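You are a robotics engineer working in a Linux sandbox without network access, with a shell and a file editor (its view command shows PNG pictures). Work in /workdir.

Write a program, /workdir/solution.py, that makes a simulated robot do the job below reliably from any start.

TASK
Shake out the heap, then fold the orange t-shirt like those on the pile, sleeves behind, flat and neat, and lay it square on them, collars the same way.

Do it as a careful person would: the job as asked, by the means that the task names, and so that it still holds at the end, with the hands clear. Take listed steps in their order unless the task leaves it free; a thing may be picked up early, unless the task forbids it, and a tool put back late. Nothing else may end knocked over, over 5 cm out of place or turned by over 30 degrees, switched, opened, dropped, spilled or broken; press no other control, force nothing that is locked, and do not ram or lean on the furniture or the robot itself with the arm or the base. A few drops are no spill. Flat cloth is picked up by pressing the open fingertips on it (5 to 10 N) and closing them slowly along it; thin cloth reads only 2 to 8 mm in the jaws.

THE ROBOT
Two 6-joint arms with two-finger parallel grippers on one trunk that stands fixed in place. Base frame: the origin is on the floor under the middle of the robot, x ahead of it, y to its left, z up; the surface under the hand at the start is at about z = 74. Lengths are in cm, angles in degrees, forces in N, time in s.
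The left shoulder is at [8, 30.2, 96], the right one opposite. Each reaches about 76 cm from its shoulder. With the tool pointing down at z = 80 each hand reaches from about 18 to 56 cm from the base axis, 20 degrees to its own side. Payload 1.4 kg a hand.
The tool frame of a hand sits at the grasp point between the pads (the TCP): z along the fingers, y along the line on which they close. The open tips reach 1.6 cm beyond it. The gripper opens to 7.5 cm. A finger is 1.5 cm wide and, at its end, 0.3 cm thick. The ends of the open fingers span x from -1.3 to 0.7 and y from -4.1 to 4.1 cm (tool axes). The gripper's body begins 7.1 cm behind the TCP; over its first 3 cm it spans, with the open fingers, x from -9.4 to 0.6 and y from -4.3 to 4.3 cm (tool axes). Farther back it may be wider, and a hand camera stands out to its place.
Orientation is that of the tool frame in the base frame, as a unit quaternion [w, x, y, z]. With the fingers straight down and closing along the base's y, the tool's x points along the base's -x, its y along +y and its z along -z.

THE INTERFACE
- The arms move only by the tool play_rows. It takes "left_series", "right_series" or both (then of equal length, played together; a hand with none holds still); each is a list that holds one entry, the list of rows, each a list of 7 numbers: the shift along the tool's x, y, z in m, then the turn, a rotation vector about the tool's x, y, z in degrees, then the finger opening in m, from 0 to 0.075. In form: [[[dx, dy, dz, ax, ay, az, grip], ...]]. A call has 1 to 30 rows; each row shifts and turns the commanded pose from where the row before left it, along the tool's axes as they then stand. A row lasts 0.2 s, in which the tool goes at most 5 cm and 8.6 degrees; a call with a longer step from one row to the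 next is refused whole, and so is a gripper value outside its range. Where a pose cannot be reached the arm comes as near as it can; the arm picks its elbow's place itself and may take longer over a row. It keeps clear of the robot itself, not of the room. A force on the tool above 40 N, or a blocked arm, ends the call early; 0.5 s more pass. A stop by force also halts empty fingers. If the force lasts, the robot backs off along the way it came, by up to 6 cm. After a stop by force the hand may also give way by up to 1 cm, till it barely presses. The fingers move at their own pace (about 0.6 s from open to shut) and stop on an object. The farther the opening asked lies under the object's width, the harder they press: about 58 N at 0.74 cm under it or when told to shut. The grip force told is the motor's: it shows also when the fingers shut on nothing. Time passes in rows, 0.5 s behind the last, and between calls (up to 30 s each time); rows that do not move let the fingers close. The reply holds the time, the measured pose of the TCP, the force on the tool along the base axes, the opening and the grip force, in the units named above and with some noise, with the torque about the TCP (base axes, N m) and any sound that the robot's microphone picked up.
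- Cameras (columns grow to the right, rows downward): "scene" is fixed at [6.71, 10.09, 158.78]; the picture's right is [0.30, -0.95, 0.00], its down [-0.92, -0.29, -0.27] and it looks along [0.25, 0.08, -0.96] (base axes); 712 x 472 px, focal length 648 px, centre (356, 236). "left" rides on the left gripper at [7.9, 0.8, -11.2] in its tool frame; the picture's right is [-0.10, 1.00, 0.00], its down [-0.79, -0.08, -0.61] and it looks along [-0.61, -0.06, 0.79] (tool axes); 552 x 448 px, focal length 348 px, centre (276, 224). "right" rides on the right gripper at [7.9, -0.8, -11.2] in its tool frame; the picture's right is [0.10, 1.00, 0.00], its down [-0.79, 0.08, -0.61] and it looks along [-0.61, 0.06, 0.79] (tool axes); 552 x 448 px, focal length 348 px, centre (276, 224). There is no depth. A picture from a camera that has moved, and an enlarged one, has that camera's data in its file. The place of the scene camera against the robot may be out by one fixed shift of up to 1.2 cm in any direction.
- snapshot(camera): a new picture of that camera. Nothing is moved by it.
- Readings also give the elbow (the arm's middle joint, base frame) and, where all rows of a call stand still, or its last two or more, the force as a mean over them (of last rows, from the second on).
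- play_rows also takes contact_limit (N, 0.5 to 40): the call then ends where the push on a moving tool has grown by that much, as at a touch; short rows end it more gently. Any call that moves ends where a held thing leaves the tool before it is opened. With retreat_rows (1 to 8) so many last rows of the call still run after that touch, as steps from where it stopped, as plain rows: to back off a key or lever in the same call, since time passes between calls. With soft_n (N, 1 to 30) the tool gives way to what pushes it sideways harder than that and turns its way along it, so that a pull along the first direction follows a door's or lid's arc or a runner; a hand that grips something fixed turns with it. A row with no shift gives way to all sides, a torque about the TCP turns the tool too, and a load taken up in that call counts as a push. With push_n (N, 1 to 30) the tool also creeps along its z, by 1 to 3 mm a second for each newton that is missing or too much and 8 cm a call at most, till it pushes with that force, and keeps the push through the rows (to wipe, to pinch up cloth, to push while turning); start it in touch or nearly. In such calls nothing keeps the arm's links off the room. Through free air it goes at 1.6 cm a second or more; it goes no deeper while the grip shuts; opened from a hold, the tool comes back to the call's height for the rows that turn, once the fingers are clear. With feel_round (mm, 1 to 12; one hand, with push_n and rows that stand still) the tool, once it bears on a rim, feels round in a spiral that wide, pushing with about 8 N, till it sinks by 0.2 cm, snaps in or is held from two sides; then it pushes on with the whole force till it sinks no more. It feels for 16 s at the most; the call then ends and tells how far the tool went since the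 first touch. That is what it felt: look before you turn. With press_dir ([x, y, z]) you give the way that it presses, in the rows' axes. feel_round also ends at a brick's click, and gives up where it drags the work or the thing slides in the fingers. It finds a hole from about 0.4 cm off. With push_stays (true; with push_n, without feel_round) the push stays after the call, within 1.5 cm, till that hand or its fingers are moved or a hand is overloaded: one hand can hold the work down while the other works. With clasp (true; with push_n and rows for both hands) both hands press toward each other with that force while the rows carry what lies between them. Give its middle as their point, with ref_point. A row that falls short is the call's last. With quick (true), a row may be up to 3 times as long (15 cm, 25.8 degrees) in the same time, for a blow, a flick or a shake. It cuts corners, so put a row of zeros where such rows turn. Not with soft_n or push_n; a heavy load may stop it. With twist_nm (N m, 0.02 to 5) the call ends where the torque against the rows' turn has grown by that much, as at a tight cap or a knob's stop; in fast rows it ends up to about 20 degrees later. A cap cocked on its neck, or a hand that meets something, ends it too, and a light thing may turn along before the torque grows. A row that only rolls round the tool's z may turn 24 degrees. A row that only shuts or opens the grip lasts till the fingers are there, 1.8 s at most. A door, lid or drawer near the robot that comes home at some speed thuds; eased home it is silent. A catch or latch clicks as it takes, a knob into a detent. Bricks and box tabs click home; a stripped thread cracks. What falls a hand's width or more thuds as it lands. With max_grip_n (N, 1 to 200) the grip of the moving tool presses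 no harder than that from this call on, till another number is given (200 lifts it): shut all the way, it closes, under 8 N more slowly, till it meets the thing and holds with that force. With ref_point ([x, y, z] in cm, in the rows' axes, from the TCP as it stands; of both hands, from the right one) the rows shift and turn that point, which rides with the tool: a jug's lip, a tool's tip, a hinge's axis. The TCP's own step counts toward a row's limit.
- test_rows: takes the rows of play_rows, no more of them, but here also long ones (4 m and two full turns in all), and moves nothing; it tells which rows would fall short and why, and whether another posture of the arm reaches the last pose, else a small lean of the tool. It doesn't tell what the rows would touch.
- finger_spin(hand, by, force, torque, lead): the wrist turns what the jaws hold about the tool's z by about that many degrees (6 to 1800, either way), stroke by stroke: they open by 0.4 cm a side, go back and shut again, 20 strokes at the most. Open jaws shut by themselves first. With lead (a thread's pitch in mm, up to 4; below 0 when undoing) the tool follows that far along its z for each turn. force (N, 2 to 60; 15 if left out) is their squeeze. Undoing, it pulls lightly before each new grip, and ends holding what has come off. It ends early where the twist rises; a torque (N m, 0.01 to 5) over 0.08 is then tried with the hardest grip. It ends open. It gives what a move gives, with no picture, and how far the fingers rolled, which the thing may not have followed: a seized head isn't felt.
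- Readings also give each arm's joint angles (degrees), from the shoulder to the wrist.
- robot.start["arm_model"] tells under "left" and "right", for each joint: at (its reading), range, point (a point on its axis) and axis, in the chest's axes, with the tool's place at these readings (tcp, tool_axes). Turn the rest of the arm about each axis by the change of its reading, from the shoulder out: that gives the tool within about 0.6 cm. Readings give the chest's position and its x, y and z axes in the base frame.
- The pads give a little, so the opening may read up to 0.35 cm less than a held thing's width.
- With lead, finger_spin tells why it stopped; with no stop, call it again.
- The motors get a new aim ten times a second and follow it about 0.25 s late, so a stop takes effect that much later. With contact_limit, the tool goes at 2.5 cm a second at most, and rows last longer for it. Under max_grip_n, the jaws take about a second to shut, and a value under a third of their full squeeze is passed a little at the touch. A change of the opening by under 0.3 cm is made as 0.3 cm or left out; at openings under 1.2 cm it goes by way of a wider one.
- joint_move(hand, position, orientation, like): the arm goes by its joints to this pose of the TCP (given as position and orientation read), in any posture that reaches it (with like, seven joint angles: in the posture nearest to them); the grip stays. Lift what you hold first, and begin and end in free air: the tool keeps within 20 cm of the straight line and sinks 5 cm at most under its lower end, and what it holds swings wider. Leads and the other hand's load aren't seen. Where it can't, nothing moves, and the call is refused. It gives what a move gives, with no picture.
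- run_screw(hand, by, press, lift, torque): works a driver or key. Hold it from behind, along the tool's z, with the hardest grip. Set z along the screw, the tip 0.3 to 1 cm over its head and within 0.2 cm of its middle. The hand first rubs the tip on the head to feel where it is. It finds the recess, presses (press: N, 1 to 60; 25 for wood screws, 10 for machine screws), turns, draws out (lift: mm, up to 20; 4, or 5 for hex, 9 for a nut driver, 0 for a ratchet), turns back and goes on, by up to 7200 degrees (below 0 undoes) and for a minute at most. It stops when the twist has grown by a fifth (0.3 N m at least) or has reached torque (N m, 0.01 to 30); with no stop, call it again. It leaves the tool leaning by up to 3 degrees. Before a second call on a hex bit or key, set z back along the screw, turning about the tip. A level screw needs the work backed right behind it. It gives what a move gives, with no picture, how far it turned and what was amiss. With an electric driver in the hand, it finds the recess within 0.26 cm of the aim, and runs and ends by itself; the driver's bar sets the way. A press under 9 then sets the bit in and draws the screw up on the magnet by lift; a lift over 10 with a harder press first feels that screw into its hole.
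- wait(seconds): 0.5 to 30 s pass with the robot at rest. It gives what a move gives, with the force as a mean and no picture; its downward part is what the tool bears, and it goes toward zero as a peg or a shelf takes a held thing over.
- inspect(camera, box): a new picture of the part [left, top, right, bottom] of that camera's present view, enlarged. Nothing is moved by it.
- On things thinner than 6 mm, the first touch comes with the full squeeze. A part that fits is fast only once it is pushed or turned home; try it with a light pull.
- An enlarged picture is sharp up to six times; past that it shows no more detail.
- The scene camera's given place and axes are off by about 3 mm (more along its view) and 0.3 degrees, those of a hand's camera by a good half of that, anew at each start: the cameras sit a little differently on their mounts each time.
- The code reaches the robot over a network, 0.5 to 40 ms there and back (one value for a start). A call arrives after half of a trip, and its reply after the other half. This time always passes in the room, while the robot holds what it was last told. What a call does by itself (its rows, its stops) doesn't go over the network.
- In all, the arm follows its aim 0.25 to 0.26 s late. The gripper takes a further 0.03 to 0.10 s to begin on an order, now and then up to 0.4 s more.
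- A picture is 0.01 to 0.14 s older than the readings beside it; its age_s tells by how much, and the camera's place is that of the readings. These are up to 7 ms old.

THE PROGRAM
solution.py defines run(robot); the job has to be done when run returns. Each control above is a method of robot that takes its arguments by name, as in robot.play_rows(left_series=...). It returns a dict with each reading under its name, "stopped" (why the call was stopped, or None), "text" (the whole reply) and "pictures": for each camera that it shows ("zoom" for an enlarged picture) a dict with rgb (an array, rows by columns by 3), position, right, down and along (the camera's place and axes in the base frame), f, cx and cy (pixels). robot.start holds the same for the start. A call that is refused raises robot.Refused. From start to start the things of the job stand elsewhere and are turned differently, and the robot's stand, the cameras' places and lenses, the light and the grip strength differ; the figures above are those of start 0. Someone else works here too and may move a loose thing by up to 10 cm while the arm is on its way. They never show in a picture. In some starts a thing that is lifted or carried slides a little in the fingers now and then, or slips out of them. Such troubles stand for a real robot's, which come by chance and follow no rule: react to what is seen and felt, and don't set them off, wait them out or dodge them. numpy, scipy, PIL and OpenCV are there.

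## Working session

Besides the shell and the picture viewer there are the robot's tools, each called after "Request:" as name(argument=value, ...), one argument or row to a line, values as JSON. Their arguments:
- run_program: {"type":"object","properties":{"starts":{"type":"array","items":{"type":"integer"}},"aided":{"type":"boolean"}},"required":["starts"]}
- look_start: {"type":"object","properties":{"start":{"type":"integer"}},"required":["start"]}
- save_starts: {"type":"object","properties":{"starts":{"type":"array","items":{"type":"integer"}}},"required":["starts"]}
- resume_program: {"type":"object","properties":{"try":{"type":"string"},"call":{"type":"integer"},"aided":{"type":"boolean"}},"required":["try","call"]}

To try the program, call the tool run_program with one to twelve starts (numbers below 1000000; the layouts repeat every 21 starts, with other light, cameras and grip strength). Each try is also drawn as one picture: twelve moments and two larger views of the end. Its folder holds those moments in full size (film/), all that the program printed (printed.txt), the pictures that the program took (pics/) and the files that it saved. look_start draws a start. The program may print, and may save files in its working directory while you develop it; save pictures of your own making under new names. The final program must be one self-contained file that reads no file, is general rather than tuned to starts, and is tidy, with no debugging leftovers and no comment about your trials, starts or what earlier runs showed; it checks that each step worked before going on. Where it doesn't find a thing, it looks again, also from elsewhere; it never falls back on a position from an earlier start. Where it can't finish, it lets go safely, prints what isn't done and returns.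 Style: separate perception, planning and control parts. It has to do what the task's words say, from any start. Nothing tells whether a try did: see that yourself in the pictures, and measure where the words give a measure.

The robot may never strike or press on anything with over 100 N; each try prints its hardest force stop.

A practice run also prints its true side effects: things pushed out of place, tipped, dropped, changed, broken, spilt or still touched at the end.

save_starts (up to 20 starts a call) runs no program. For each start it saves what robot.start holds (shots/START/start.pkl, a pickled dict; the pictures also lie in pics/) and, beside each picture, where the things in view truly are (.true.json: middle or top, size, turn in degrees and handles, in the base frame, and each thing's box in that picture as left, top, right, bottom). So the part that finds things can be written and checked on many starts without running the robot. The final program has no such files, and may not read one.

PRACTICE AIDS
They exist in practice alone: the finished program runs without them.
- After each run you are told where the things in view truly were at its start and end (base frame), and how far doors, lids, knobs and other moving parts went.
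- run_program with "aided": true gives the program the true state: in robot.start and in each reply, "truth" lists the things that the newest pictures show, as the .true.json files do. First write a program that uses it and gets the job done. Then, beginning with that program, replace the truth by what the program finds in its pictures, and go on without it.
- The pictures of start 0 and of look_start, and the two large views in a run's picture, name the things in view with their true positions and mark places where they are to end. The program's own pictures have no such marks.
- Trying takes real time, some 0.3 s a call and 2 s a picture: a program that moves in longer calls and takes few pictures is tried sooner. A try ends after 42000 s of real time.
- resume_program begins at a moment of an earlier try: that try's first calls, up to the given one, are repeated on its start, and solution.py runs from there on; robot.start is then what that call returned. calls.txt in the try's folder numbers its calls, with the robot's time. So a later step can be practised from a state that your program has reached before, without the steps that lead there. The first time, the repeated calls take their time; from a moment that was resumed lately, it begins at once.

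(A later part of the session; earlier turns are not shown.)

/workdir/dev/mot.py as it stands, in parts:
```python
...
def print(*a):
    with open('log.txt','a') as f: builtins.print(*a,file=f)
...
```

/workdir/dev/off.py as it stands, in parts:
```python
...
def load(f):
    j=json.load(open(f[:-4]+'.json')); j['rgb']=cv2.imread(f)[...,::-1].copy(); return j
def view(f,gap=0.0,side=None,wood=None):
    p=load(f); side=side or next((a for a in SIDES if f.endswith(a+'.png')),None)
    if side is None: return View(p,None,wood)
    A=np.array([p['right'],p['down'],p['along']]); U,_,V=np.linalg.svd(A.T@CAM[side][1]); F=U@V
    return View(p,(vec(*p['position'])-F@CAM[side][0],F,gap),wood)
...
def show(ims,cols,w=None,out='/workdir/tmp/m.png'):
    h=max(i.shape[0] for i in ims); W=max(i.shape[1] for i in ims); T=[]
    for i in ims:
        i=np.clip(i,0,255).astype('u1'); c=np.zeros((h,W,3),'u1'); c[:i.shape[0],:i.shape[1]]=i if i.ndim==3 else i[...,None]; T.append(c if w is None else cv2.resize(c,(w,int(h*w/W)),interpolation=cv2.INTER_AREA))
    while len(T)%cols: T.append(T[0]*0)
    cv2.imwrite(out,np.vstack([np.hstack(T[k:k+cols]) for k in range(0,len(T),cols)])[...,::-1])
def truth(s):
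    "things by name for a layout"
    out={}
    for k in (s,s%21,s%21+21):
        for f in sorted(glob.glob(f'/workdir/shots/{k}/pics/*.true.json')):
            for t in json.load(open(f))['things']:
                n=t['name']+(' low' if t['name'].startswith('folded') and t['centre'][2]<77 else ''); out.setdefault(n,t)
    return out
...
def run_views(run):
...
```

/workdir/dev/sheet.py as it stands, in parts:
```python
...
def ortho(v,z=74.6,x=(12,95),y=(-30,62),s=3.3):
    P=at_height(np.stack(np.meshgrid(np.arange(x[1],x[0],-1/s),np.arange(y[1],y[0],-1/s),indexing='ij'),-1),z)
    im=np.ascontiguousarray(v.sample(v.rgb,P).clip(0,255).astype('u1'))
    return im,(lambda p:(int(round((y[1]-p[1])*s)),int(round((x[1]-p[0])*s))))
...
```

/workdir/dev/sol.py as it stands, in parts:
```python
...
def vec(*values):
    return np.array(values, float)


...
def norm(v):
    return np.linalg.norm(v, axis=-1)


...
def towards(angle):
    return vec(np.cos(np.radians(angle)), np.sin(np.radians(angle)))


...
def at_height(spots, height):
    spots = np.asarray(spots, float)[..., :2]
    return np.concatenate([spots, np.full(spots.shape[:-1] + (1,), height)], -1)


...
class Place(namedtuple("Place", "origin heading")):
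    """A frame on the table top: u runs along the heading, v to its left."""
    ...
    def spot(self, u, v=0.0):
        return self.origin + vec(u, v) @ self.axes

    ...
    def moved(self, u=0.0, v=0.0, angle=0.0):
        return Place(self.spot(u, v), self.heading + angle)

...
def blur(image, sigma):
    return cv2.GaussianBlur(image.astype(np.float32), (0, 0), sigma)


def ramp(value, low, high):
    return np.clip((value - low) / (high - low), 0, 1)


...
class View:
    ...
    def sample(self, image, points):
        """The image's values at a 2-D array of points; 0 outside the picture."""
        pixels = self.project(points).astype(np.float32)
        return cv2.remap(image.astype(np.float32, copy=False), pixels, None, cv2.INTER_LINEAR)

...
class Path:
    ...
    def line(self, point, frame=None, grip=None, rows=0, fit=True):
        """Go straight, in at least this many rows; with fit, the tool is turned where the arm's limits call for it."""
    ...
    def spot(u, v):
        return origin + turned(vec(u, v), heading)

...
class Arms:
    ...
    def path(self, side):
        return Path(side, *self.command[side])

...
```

```bash
cd /workdir; grep -v ' see ' runs/039_start48/log.txt | cut -c1-220; cd dev; cat > /workdir/tmp/fl.py <<'E'
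import sys; sys.path.insert(0,'/workdir/dev')
from sheet import *
ims=[]
R=run_views('039_start48')
for r in R:
    if r['camera']=='scene' and not r['zoom'] and r['call']>12:
        im,px=ortho(r['load'](),x=(14,80),y=(-14,60),s=6.5); ims.append(im)
show(ims,3)
E
rm -f /workdir/tmp/m.png; python3 /workdir/tmp/fl.py
```

```text
restore 107.1 107.1 0.07745966692414806
#1 [travel<park<survey] 1068s t=107.8 | l [ 18.1  52.8 100. ] e[-0.1 -0.2 -0. ] 1d F[-2 -4 -3] g4.49 | r [ 17.8 -53.1  99.5] e[-0.4 -0.2 -0.5] 2d F[-1  1 -3] g4.49
#3 [travel<look_at] 2s t=110.2 | l [ 51.9  37.3 109. ] e[-0.5 -0.2  0. ] 2d F[-6 -1 -4] g0.0
   dot 1.1 [66.5 17.  74.4]
   dot 1.06 [70.5 16.5 74.4]
   body (24.0,16.8,0.7) 46.31 45.81 [-0.9 -0.8 -0.8 -1.3 -1.5 -1.7 -1.9 -1.9 -2.1 -2.  -2.3 -2.5 -3.2] [-23.1 -22.9 -22.9 -22.9 -23.  -23.  -23.  -23.1 -23.1 -23.4] [22.5 23.2 22.7 22.9 22.9 23.1 23.3 23.  23.2 23.2]
   res (22.1,16.8,0.7) 46.31 [46.3 -0.7]
#5 [travel<hover<grasp] 3s t=113.5 | l [52.7 39.1 78.4] e[-0.3  0.   0.8] 1d F[0 0 1] g4.95 | r [52.5 -4.5 78.5] e[-0.7  0.2  0.9] 1d F[-1  1  1] g4.99
   hover l [53.1 39. ] c91 r [53.6 -4.7] c91
#8 [press_and_close<grasp<take_cross_line] 33s t=116.4 | l [52.1 38.2 75.7] e[ 1.  -0.4  3.1] 3d F[ 4 -1  9] g0.31 | r [52.6 -3.9 75.8] e[2.3 2.4 3.9] 8d F[-5 -3  9] g0.31
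#9 [carry<take_cross_line] 27s t=119.0 | l [ 53.3  38.  111. ] e[ 0.3 -0.2 -1. ] 2d F[-1  0 -2] g0.31 | r [ 54.2  -3.5 110.6] e[ 0.7  0.4 -1.4] 1d F[ 1  1 -2] g0.27
#10 [carry<take_cross_line] 28s t=121.3 | l [ 54.5  44.6 119.7] e[-0.8 -0.  -0.3] 3d F[-5 -4 -4] g0.31 | r [ 29.9  12.  119. ] e[ 0.6  0.5 -1. ] 2d F[4 6 6] g0.27
#11 [carry<tauten<take_cross_line] 10s t=122.2 | l [ 55.3  45.  119.9] e[-0.4 -0.3 -0.1] 2d F[-6 -7 -7] g0.31 | r [ 29.5  11.4 119.4] e[ 0.7  0.5 -0.6] 1d F[ 1  2 -1] g0.27
#12 [carry<tauten<take_cross_line] 8s t=122.9 | l [ 55.8  45.3 118.4] e[-0.4 -0.6 -1.6] 5d F[1 0 1] g0.31 | r [ 29.1  11.  118.7] e[ 0.7  0.7 -1.3] 1d F[6 6 6] g0.27
#13 [carry<tauten<take_cross_line] 9s t=123.6 | l [ 56.   45.1 120.5] e[-0.7 -1.4  0.5] 2d F[-8 -5 -6] g0.31 | r [ 28.7  10.3 121.1] e[0.8 0.7 1.1] 4d F[-2 -4 -7] g0.27
   taut 46.88 44.29
VARIANT (8, 120) [(20, 120), (32, 115), (34, 121), (33, 112), (32, 100), (29, 89)] [(15, 81), (3, 78.5), (0, 77.3)]
#14 [carry] 30s t=126.3 | l [ 55.7  45.  118.5] e[-0.2 -0.4 -1.5] 3d F[3 3 4] g0.31 | r [ 29.5  10.9 118.8] e[ 0.8  0.2 -1.2] 2d F[ 0 -1 -5] g0.27
#15 [whip] 22s t=128.2 | l [71.5 31.9 87.3] e[-0.9 -0.6 -1.7] 4d F[-3  0 -1] g0.31 | r [45.6 -1.8 87.7] e[ 0.3  0.4 -1.3] 2d F[ 3  2 -1] g0.27
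#16 [carry] 40s t=130.9 | l [49.1 49.8 76.9] e[-0.5 -0.5 -0.4] 3d F[7 1 0] g0.31 | r [22.9 16.1 78. ] e[0.4 0.5 0.7] 2d F[-2 -7  1] g0.27
   LOCAL [[28.5, 21.3], [24.2, -25.3], [23.6, -25.0], [11.9, 24.8], [31.1, 3.2]] 0.47 78.3
VARIANT (4, 118) [(10, 118), (24, 117), (34, 118), (34, 119), (33, 107), (27, 98), (19, 93)] [(8, 85), (0, 77.5)]
#18 [carry] 42s t=134.5 | l [ 52.3  47.7 116.8] e[-0.4 -0.2 -1.2] 4d F[2 2 3] g0.31 | r [ 26.1  13.5 116.5] e[ 0.5  0.3 -1.5] 3d F[1 2 0] g0.27
#19 [whip] 21s t=136.4 | l [64.9 37.8 90.7] e[ 0.4 -0.8 -2.3] 5d F[ 1  0 -4] g0.31 | r [37.8  5.2 93.8] e[0.4 1.3 0.8] 5d F[-3  1 -1] g0.27
#20 [carry] 32s t=138.8 | l [49.6 49.7 78.3] e[ 0.  -0.6  0.8] 2d F[0 0 1] g0.31 | r [22.7 16.1 78.3] e[0.3 0.5 0.8] 2d F[-2 -6  0] g0.27
   LOCAL [[28.5, 21.2], [26.1, -25.8], [23.1, -22.3], [14.3, 25.7], [30.9, 4.3]] 0.47 78.7
VARIANT (34, 113) [] [(33, 108), (27, 103.5), (-1, 79), (-2, 77.3)]
#22 [carry] 49s t=142.7 | l [ 75.6  28.4 111.3] e[-0.7 -1.1 -1.7] 4d F[-7 -2 -2] g0.31 | r [ 49.2  -5.2 111.1] e[ 0.   0.1 -1.9] 3d F[ 0  1 -4] g0.27
#23 [carry] 41s t=146.5 | l [47.9 51.1 78.2] e[-0.1 -0.5  0.9] 2d F[ 1 -1  3] g0.31 | r [21.6 17.2 77.8] e[0.8 0.3 0.5] 1d F[-2 -5  1] g0.27
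   LOCAL [[28.2, 21.4], [26.1, -26.2], [22.1, -21.0], [15.1, 23.5], [32.4, 3.7]] 0.48 78.6
VARIANT (34, 115) [(29, 109), (19, 101), (9, 92), (3, 85)] [(0, 80), (-2, 77.3)]
#25 [carry] 49s t=150.7 | l [ 75.9  28.4 113.7] e[-0.5 -1.  -1.3] 4d F[-8 -2 -3] g0.31 | r [ 49.6  -5.2 113.3] e[ 0.3  0.1 -1.7] 3d F[-2  0 -3] g0.27
#26 [whip] 19s t=152.1 | l [51.4 47.6 84.4] e[-0.6 -1.  -0.6] 3d F[-7 -4 -2] g0.31 | r [25.  14.9 85.7] e[0.2 1.1 0.7] 2d F[1 3 0] g0.27
#27 [carry] 16s t=153.4 | l [47.8 50.9 78. ] e[-0.2 -0.7  0.7] 2d F[1 0 2] g0.31 | r [21.3 17.2 77.9] e[0.5 0.3 0.6] 1d F[-2 -6  0] g0.27
   LOCAL [[28.3, 20.7], [25.5, -26.0], [22.5, -23.0], [15.1, 22.8], [32.1, 3.4]] 0.48 78.4
VARIANT (8, 120) [(20, 120), (32, 115), (34, 121), (33, 112), (31, 102), (26, 98)] [(16, 97), (0, 79), (-1, 77.3)]
#29 [carry] 39s t=157.0 | l [ 55.9  45.1 118.9] e[ 0.  -0.4 -1.1] 3d F[5 2 4] g0.31 | r [ 29.4  11.5 118.8] e[ 0.7  0.8 -1.2] 2d F[-1  1 -4] g0.27
#30 [whip] 22s t=158.8 | l [70.  33.7 99.2] e[-0.1 -0.7  1.2] 3d F[-10  -2  -3] g0.31 | r [43.2  0.2 98.3] e[0.3 0.6 0.3] 3d F[-5 -3 -4] g0.27
#31 [carry] 37s t=161.6 | l [48.7 50.2 78. ] e[-0.1 -0.7  0.7] 2d F[-2 -2  2] g0.31 | r [22.1 16.6 78.2] e[0.5 0.3 0.9] 1d F[-2 -7  1] g0.27
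   LOCAL [[29.1, 20.8], [25.0, -26.0], [22.6, -26.2], [14.1, 22.9], [31.0, 4.3]] 0.48 78.4
#33 [let_go] 23s t=163.2 | l [48.6 50.5 83. ] e[-0.2 -0.4 -1.6] 1d F[-1 -1 -2] g3.0 | r [21.9 16.1 83.6] e[ 0.2 -0.1 -1. ] 1d F[ 0  0 -2] g2.96
#34 [travel<park<survey] 4s t=166.1 | l [18.2 53.2 99.8] e[ 0.   0.2 -0.2] 2d F[1 3 2] g4.52 | r [ 18.6 -53.7 100. ] e[ 0.4 -0.7  0. ] 3d F[ 2 -3  2] g4.49
   dot 1.12 [44.  26.4 74.8]
   top (33.2,34.2,-39.4) 0.26 47.41 [13.4  1.1] [30.8 31.5 31.9 32.1 32.6 32.8 33.3 33.9 34.6 33.5 32.5 31.6 31.3 31.1 30.8 31.5 31.3 29.8 29.4]
```

View /workdir/tmp/m.png

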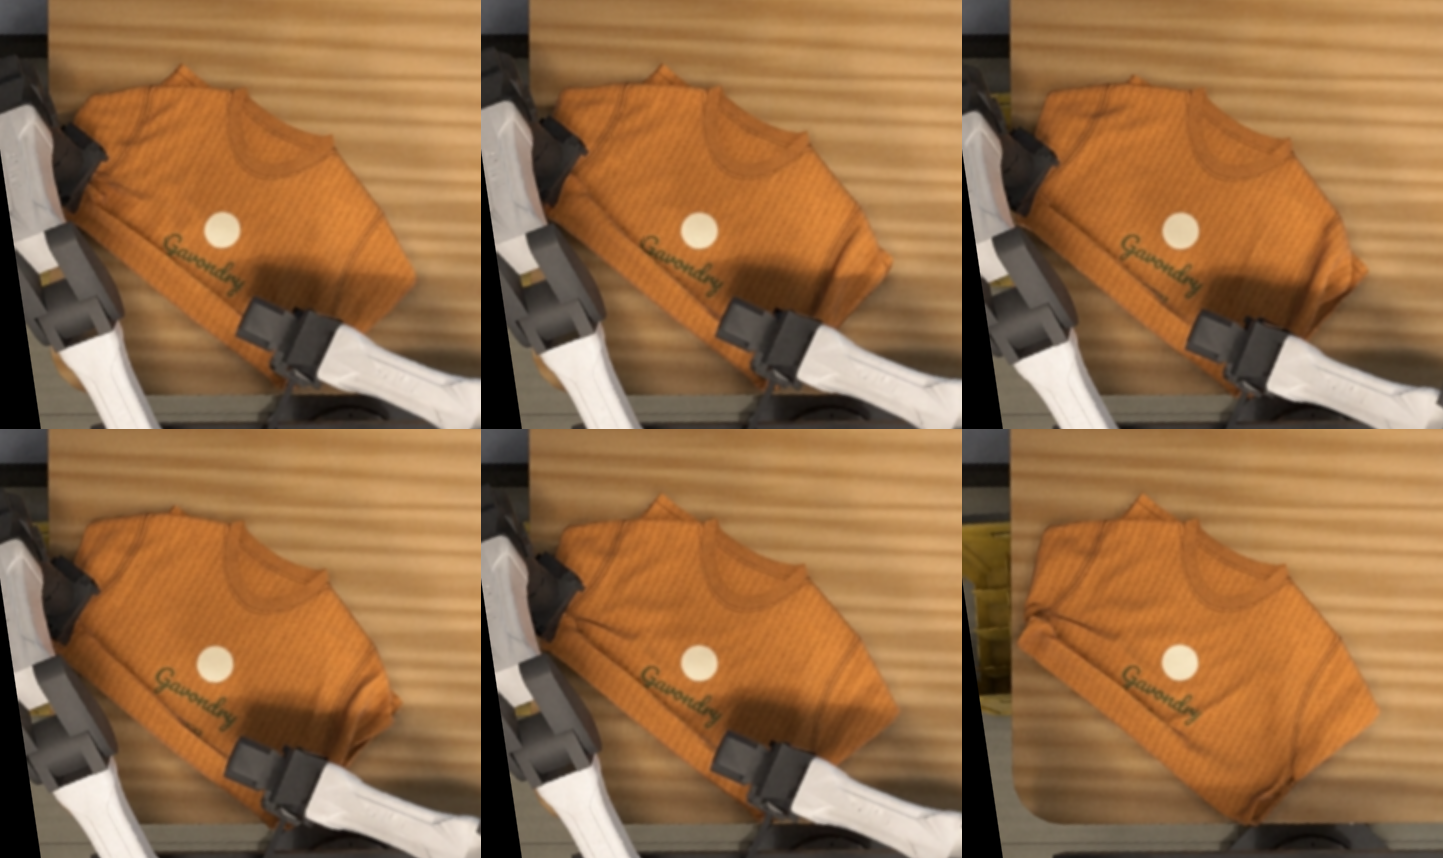

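```bash
cd /workdir/dev; ls ../runs/039_start48/film ../runs/039_start48/pics | head -60; cat > /workdir/tmp/fl.py <<'E'
import sys; sys.path.insert(0,'/workdir/dev')
from sheet import *
F=sorted(glob.glob('/workdir/runs/039_start48/film/*.png'))
print(cv2.imread(F[0]).shape)
E
python3 /workdir/tmp/fl.py
```

```text
../runs/039_start48/film:
00_0s.png
01_21s.png
02_37s.png
03_56s.png
04_75s.png
05_93s.png
06_107s.png
07_114s.png
08_131s.png
09_146s.png
10_162s.png
11_166s.png

../runs/039_start48/pics:
089_scene.json
089_scene.png
091_scene.json
091_scene.png
093_left.json
093_left.png
095_left.json
095_left.png
097_right.json
097_right.png
109_scene.json
109_scene.png
114_scene.json
114_scene.png
118_scene.json
118_scene.png
122_scene.json
122_scene.png
127_scene.json
127_scene.png
130_scene.json
130_scene.png
(400, 640, 3)
```

View /workdir/runs/039_start48/film.png

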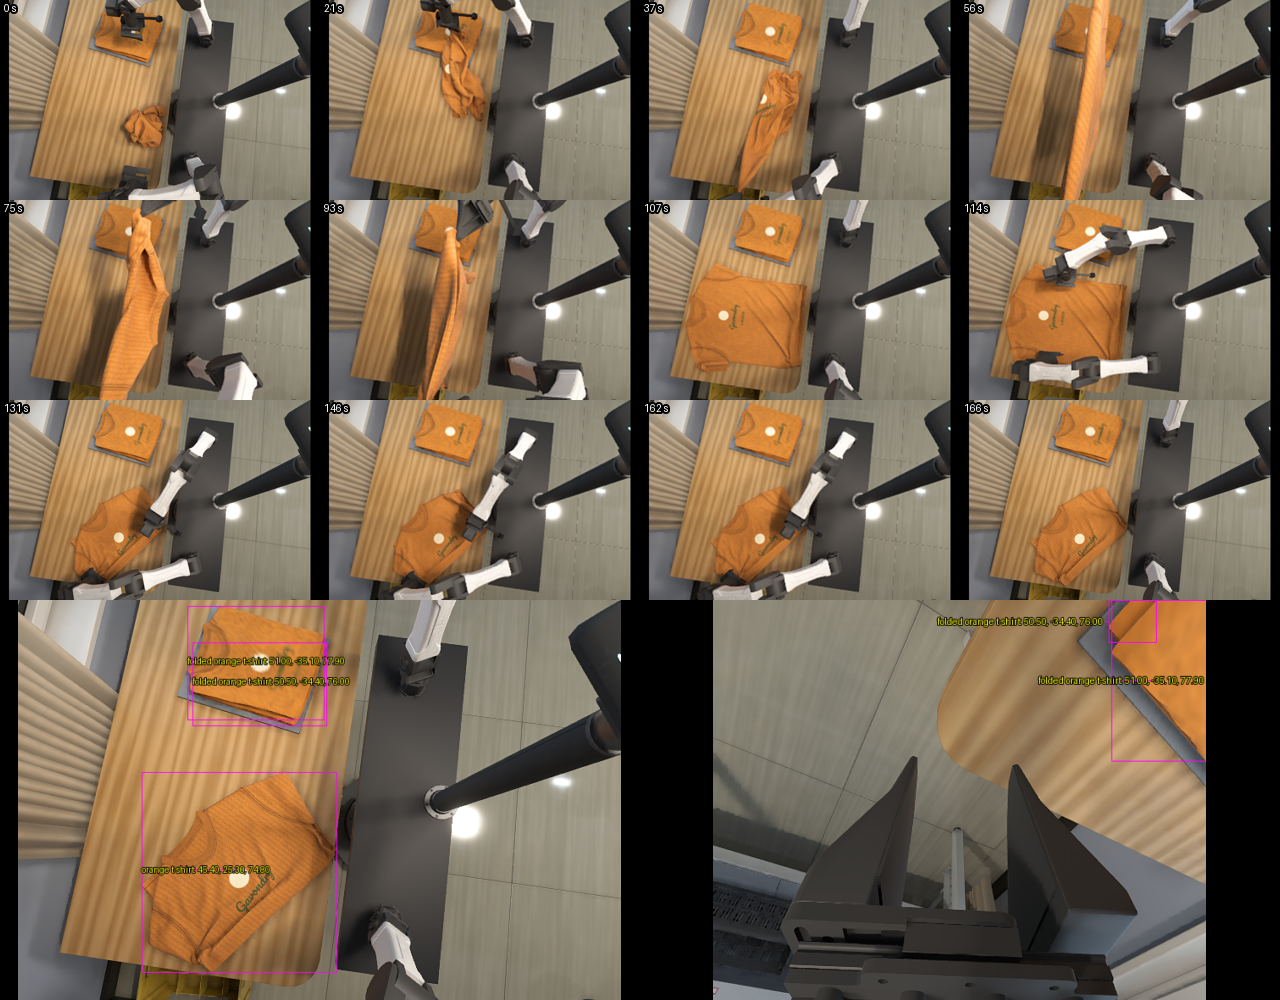

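```bash
cd /workdir/dev; cat > /workdir/tmp/fl.py <<'E'
import sys; sys.path.insert(0,'/workdir/dev')
from sheet import *
def loc(v,P,z,u=(-8,42),w=(-32,32),s=11):
    G=np.stack(np.meshgrid(np.arange(u[1],u[0],-1/s),np.arange(w[1],w[0],-1/s),indexing='ij'),-1)
    v.rgb=np.float32(v.raw); im=np.ascontiguousarray(v.sample(v.rgb,at_height(P.origin+G@P.axes,z)).clip(0,255).astype('u1'))
    for k in range(-5,45,5): cv2.putText(im,str(k),(0,int((u[1]-k)*s)+4),0,.4,(255,255,255),1); cv2.line(im,(22,int((u[1]-k)*s)),(34,int((u[1]-k)*s)),(255,255,255))
    return im
def V(f):
    v=view(f); v.raw=load(f)['rgb']; return v
d='/workdir/runs/039_start48/pics/'
ims=[loc(V(d+'130_scene.png'),Place(vec(33.2,34.2),-39.4),74.8),loc(V(d+'091_scene.png'),Place(vec(22.1,16.8),.7).moved(31.2),74.3),loc(V(d+'091_scene.png'),Place(vec(50.5,-34.7),-8).moved(-18.6),78.9),
 load(d+'095_left.png')['rgb']]
show(ims,2)
E
rm -f /workdir/tmp/m.png; python3 /workdir/tmp/fl.py
```

```text
(no output)
```

View /workdir/tmp/m.png

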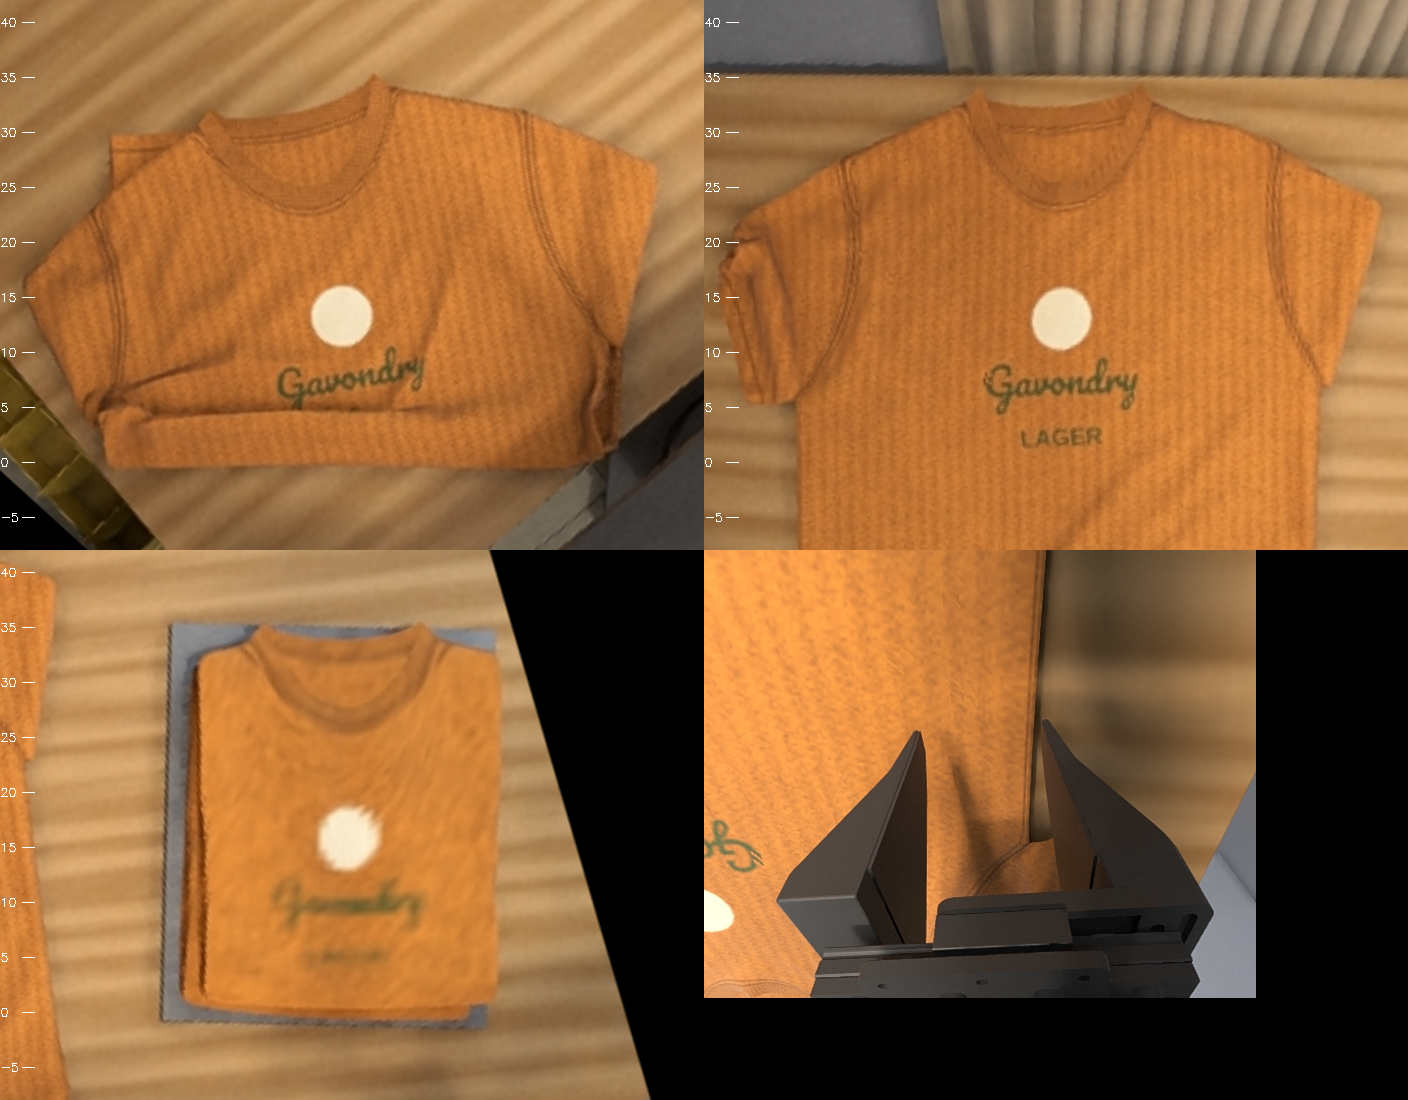

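```bash
cd /workdir/dev; cat > /workdir/tmp/wl.py <<'E'
import sys; sys.path.insert(0,'/workdir/dev')
from sheet import *
def wales(v,c,h0,z=74.5,rad=9):
    off=np.stack(np.mgrid[-60:61,-60:61],-1)*0.2; P=at_height(c+off,z)
    w=(cv2.erode(v.sample(v.cloth,P),np.ones((5,5)))>.6)*ramp(norm(off),rad+3,rad-3); g=v.sample(v.shade,P); g=np.clip(g-blur(g,4),-.04,.04)*w
    per=np.arange(1.1,1.8,.02); hs=h0+np.arange(-25,25.1,.5)
    F=np.abs(np.fft.fft2(g,(1024,1024)))/max(w.sum(),1)
    k=(towards(hs+90)[:,:,None]/per*.2*1024).round().astype(int); A=F[k[0],k[1]]; i,j=np.unravel_index(A.argmax(),A.shape)
    return hs[i],round(per[j],2),round(A.max()*1000,2),round(A.max()/np.median(A),1)
for s in (48,61,42,47,53,55,60):
    R=run_views(f'038_start{s}'); r=[r for r in R if r['camera']=='scene' and not r['zoom']][-1]; v=r['load']()
    print(s,[wales(v,vec(45,y),0) for y in (5,16,27)])
v=view('/workdir/runs/039_start48/pics/130_scene.png'); P=Place(vec(33.2,34.2),-39.4)
print([wales(v,P.spot(16,y),-39.4) for y in (-10,0,10)])
for k in range(21):
    t=truth(k); print(k,[ (n,x.get('size')) for n,x in t.items() if n.startswith('folded')], end='; ')
E
python3 /workdir/tmp/wl.py
```

```text
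48 [(np.float64(0.0), np.float64(1.24), np.float64(8.17), np.float64(27.9)), (np.float64(-1.0), np.float64(1.22), np.float64(8.04), np.float64(28.3)), (np.float64(1.0), np.float64(1.26), np.float64(8.82), np.float64(28.1))]
61 [(np.float64(-1.5), np.float64(1.26), np.float64(10.42), np.float64(37.0)), (np.float64(-3.0), np.float64(1.24), np.float64(8.54), np.float64(27.7)), (np.float64(0.5), np.float64(1.28), np.float64(9.17), np.float64(32.0))]
42 [(np.float64(1.5), np.float64(1.26), np.float64(12.65), np.float64(40.7)), (np.float64(1.5), np.float64(1.26), np.float64(12.73), np.float64(44.6)), (np.float64(0.0), np.float64(1.26), np.float64(9.86), np.float64(30.4))]
47 [(np.float64(2.0), np.float64(1.24), np.float64(12.49), np.float64(37.6)), (np.float64(1.5), np.float64(1.24), np.float64(13.18), np.float64(40.3)), (np.float64(0.5), np.float64(1.24), np.float64(13.4), np.float64(55.3))]
53 [(np.float64(1.5), np.float64(1.22), np.float64(12.86), np.float64(44.8)), (np.float64(1.5), np.float64(1.24), np.float64(13.03), np.float64(45.6)), (np.float64(0.5), np.float64(1.26), np.float64(12.56), np.float64(48.4))]
55 [(np.float64(4.0), np.float64(1.26), np.float64(10.94), np.float64(41.9)), (np.float64(4.0), np.float64(1.24), np.float64(10.92), np.float64(43.9)), (np.float64(4.0), np.float64(1.24), np.float64(8.64), np.float64(19.6))]
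60 [(np.float64(1.5), np.float64(1.24), np.float64(11.75), np.float64(34.8)), (np.float64(0.5), np.float64(1.24), np.float64(12.82), np.float64(40.5)), (np.float64(-1.0), np.float64(1.2), np.float64(7.75), np.float64(19.2))]
[(np.float64(-28.9), np.float64(1.22), np.float64(8.47), np.float64(21.3)), (np.float64(-28.4), np.float64(1.26), np.float64(7.74), np.float64(15.2)), (np.float64(-27.9), np.float64(1.26), np.float64(8.48), np.float64(21.0))]
0 []; 1 [('folded orange t-shirt', [28.6, 37.2, 2.0]), ('folded orange t-shirt low', [28.6, 37.2, 2.0])]; 2 [('folded orange t-shirt', [28.6, 37.2, 2.0]), ('folded orange t-shirt low', [28.6, 37.2, 2.0])]; 3 [('folded orange t-shirt', [28.6, 37.2, 2.0]), ('folded orange t-shirt low', [28.6, 37.2, 2.0])]; 4 []; 5 [('folded orange t-shirt', [28.6, 37.2, 2.0]), ('folded orange t-shirt low', [28.6, 37.2, 2.0])]; 6 []; 7 [('folded orange t-shirt', [28.6, 37.2, 2.0]), ('folded orange t-shirt low', [28.6, 37.2, 2.0])]; 8 [('folded orange t-shirt', [28.6, 37.2, 2.0]), ('folded orange t-shirt low', [28.6, 37.2, 2.0])]; 9 [('folded orange t-shirt', [28.6, 37.2, 2.0]), ('folded orange t-shirt low', [28.6, 37.2, 2.0])]; 10 [('folded orange t-shirt', [28.6, 37.2, 2.0]), ('folded orange t-shirt low', [28.6, 37.2, 2.0])]; 11 [('folded orange t-shirt', [28.6, 37.2, 2.0]), ('folded orange t-shirt low', [28.6, 37.2, 2.0])]; 12 [('folded orange t-shirt', [28.6, 37.2, 2.0]), ('folded orange t-shirt low', [28.6, 37.2, 2.0])]; 13 [('folded orange t-shirt', [28.6, 37.2, 2.0]), ('folded orange t-shirt low', [28.6, 37.2, 2.0])]; 14 [('folded orange t-shirt', [28.6, 37.2, 2.0]), ('folded orange t-shirt low', [28.6, 37.2, 2.0])]; 15 [('folded orange t-shirt', [28.6, 37.2, 2.0]), ('folded orange t-shirt low', [28.6, 37.2, 2.0])]; 16 [('folded orange t-shirt',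 [28.6, 37.2, 2.0]), ('folded orange t-shirt low', [28.6, 37.2, 2.0])]; 17 []; 18 [('folded orange t-shirt', [28.6, 37.2, 2.0]), ('folded orange t-shirt low', [28.6, 37.2, 2.0])]; 19 [('folded orange t-shirt', [28.6, 37.2, 2.0]), ('folded orange t-shirt low', [28.6, 37.2, 2.0])]; 20 []; 
```

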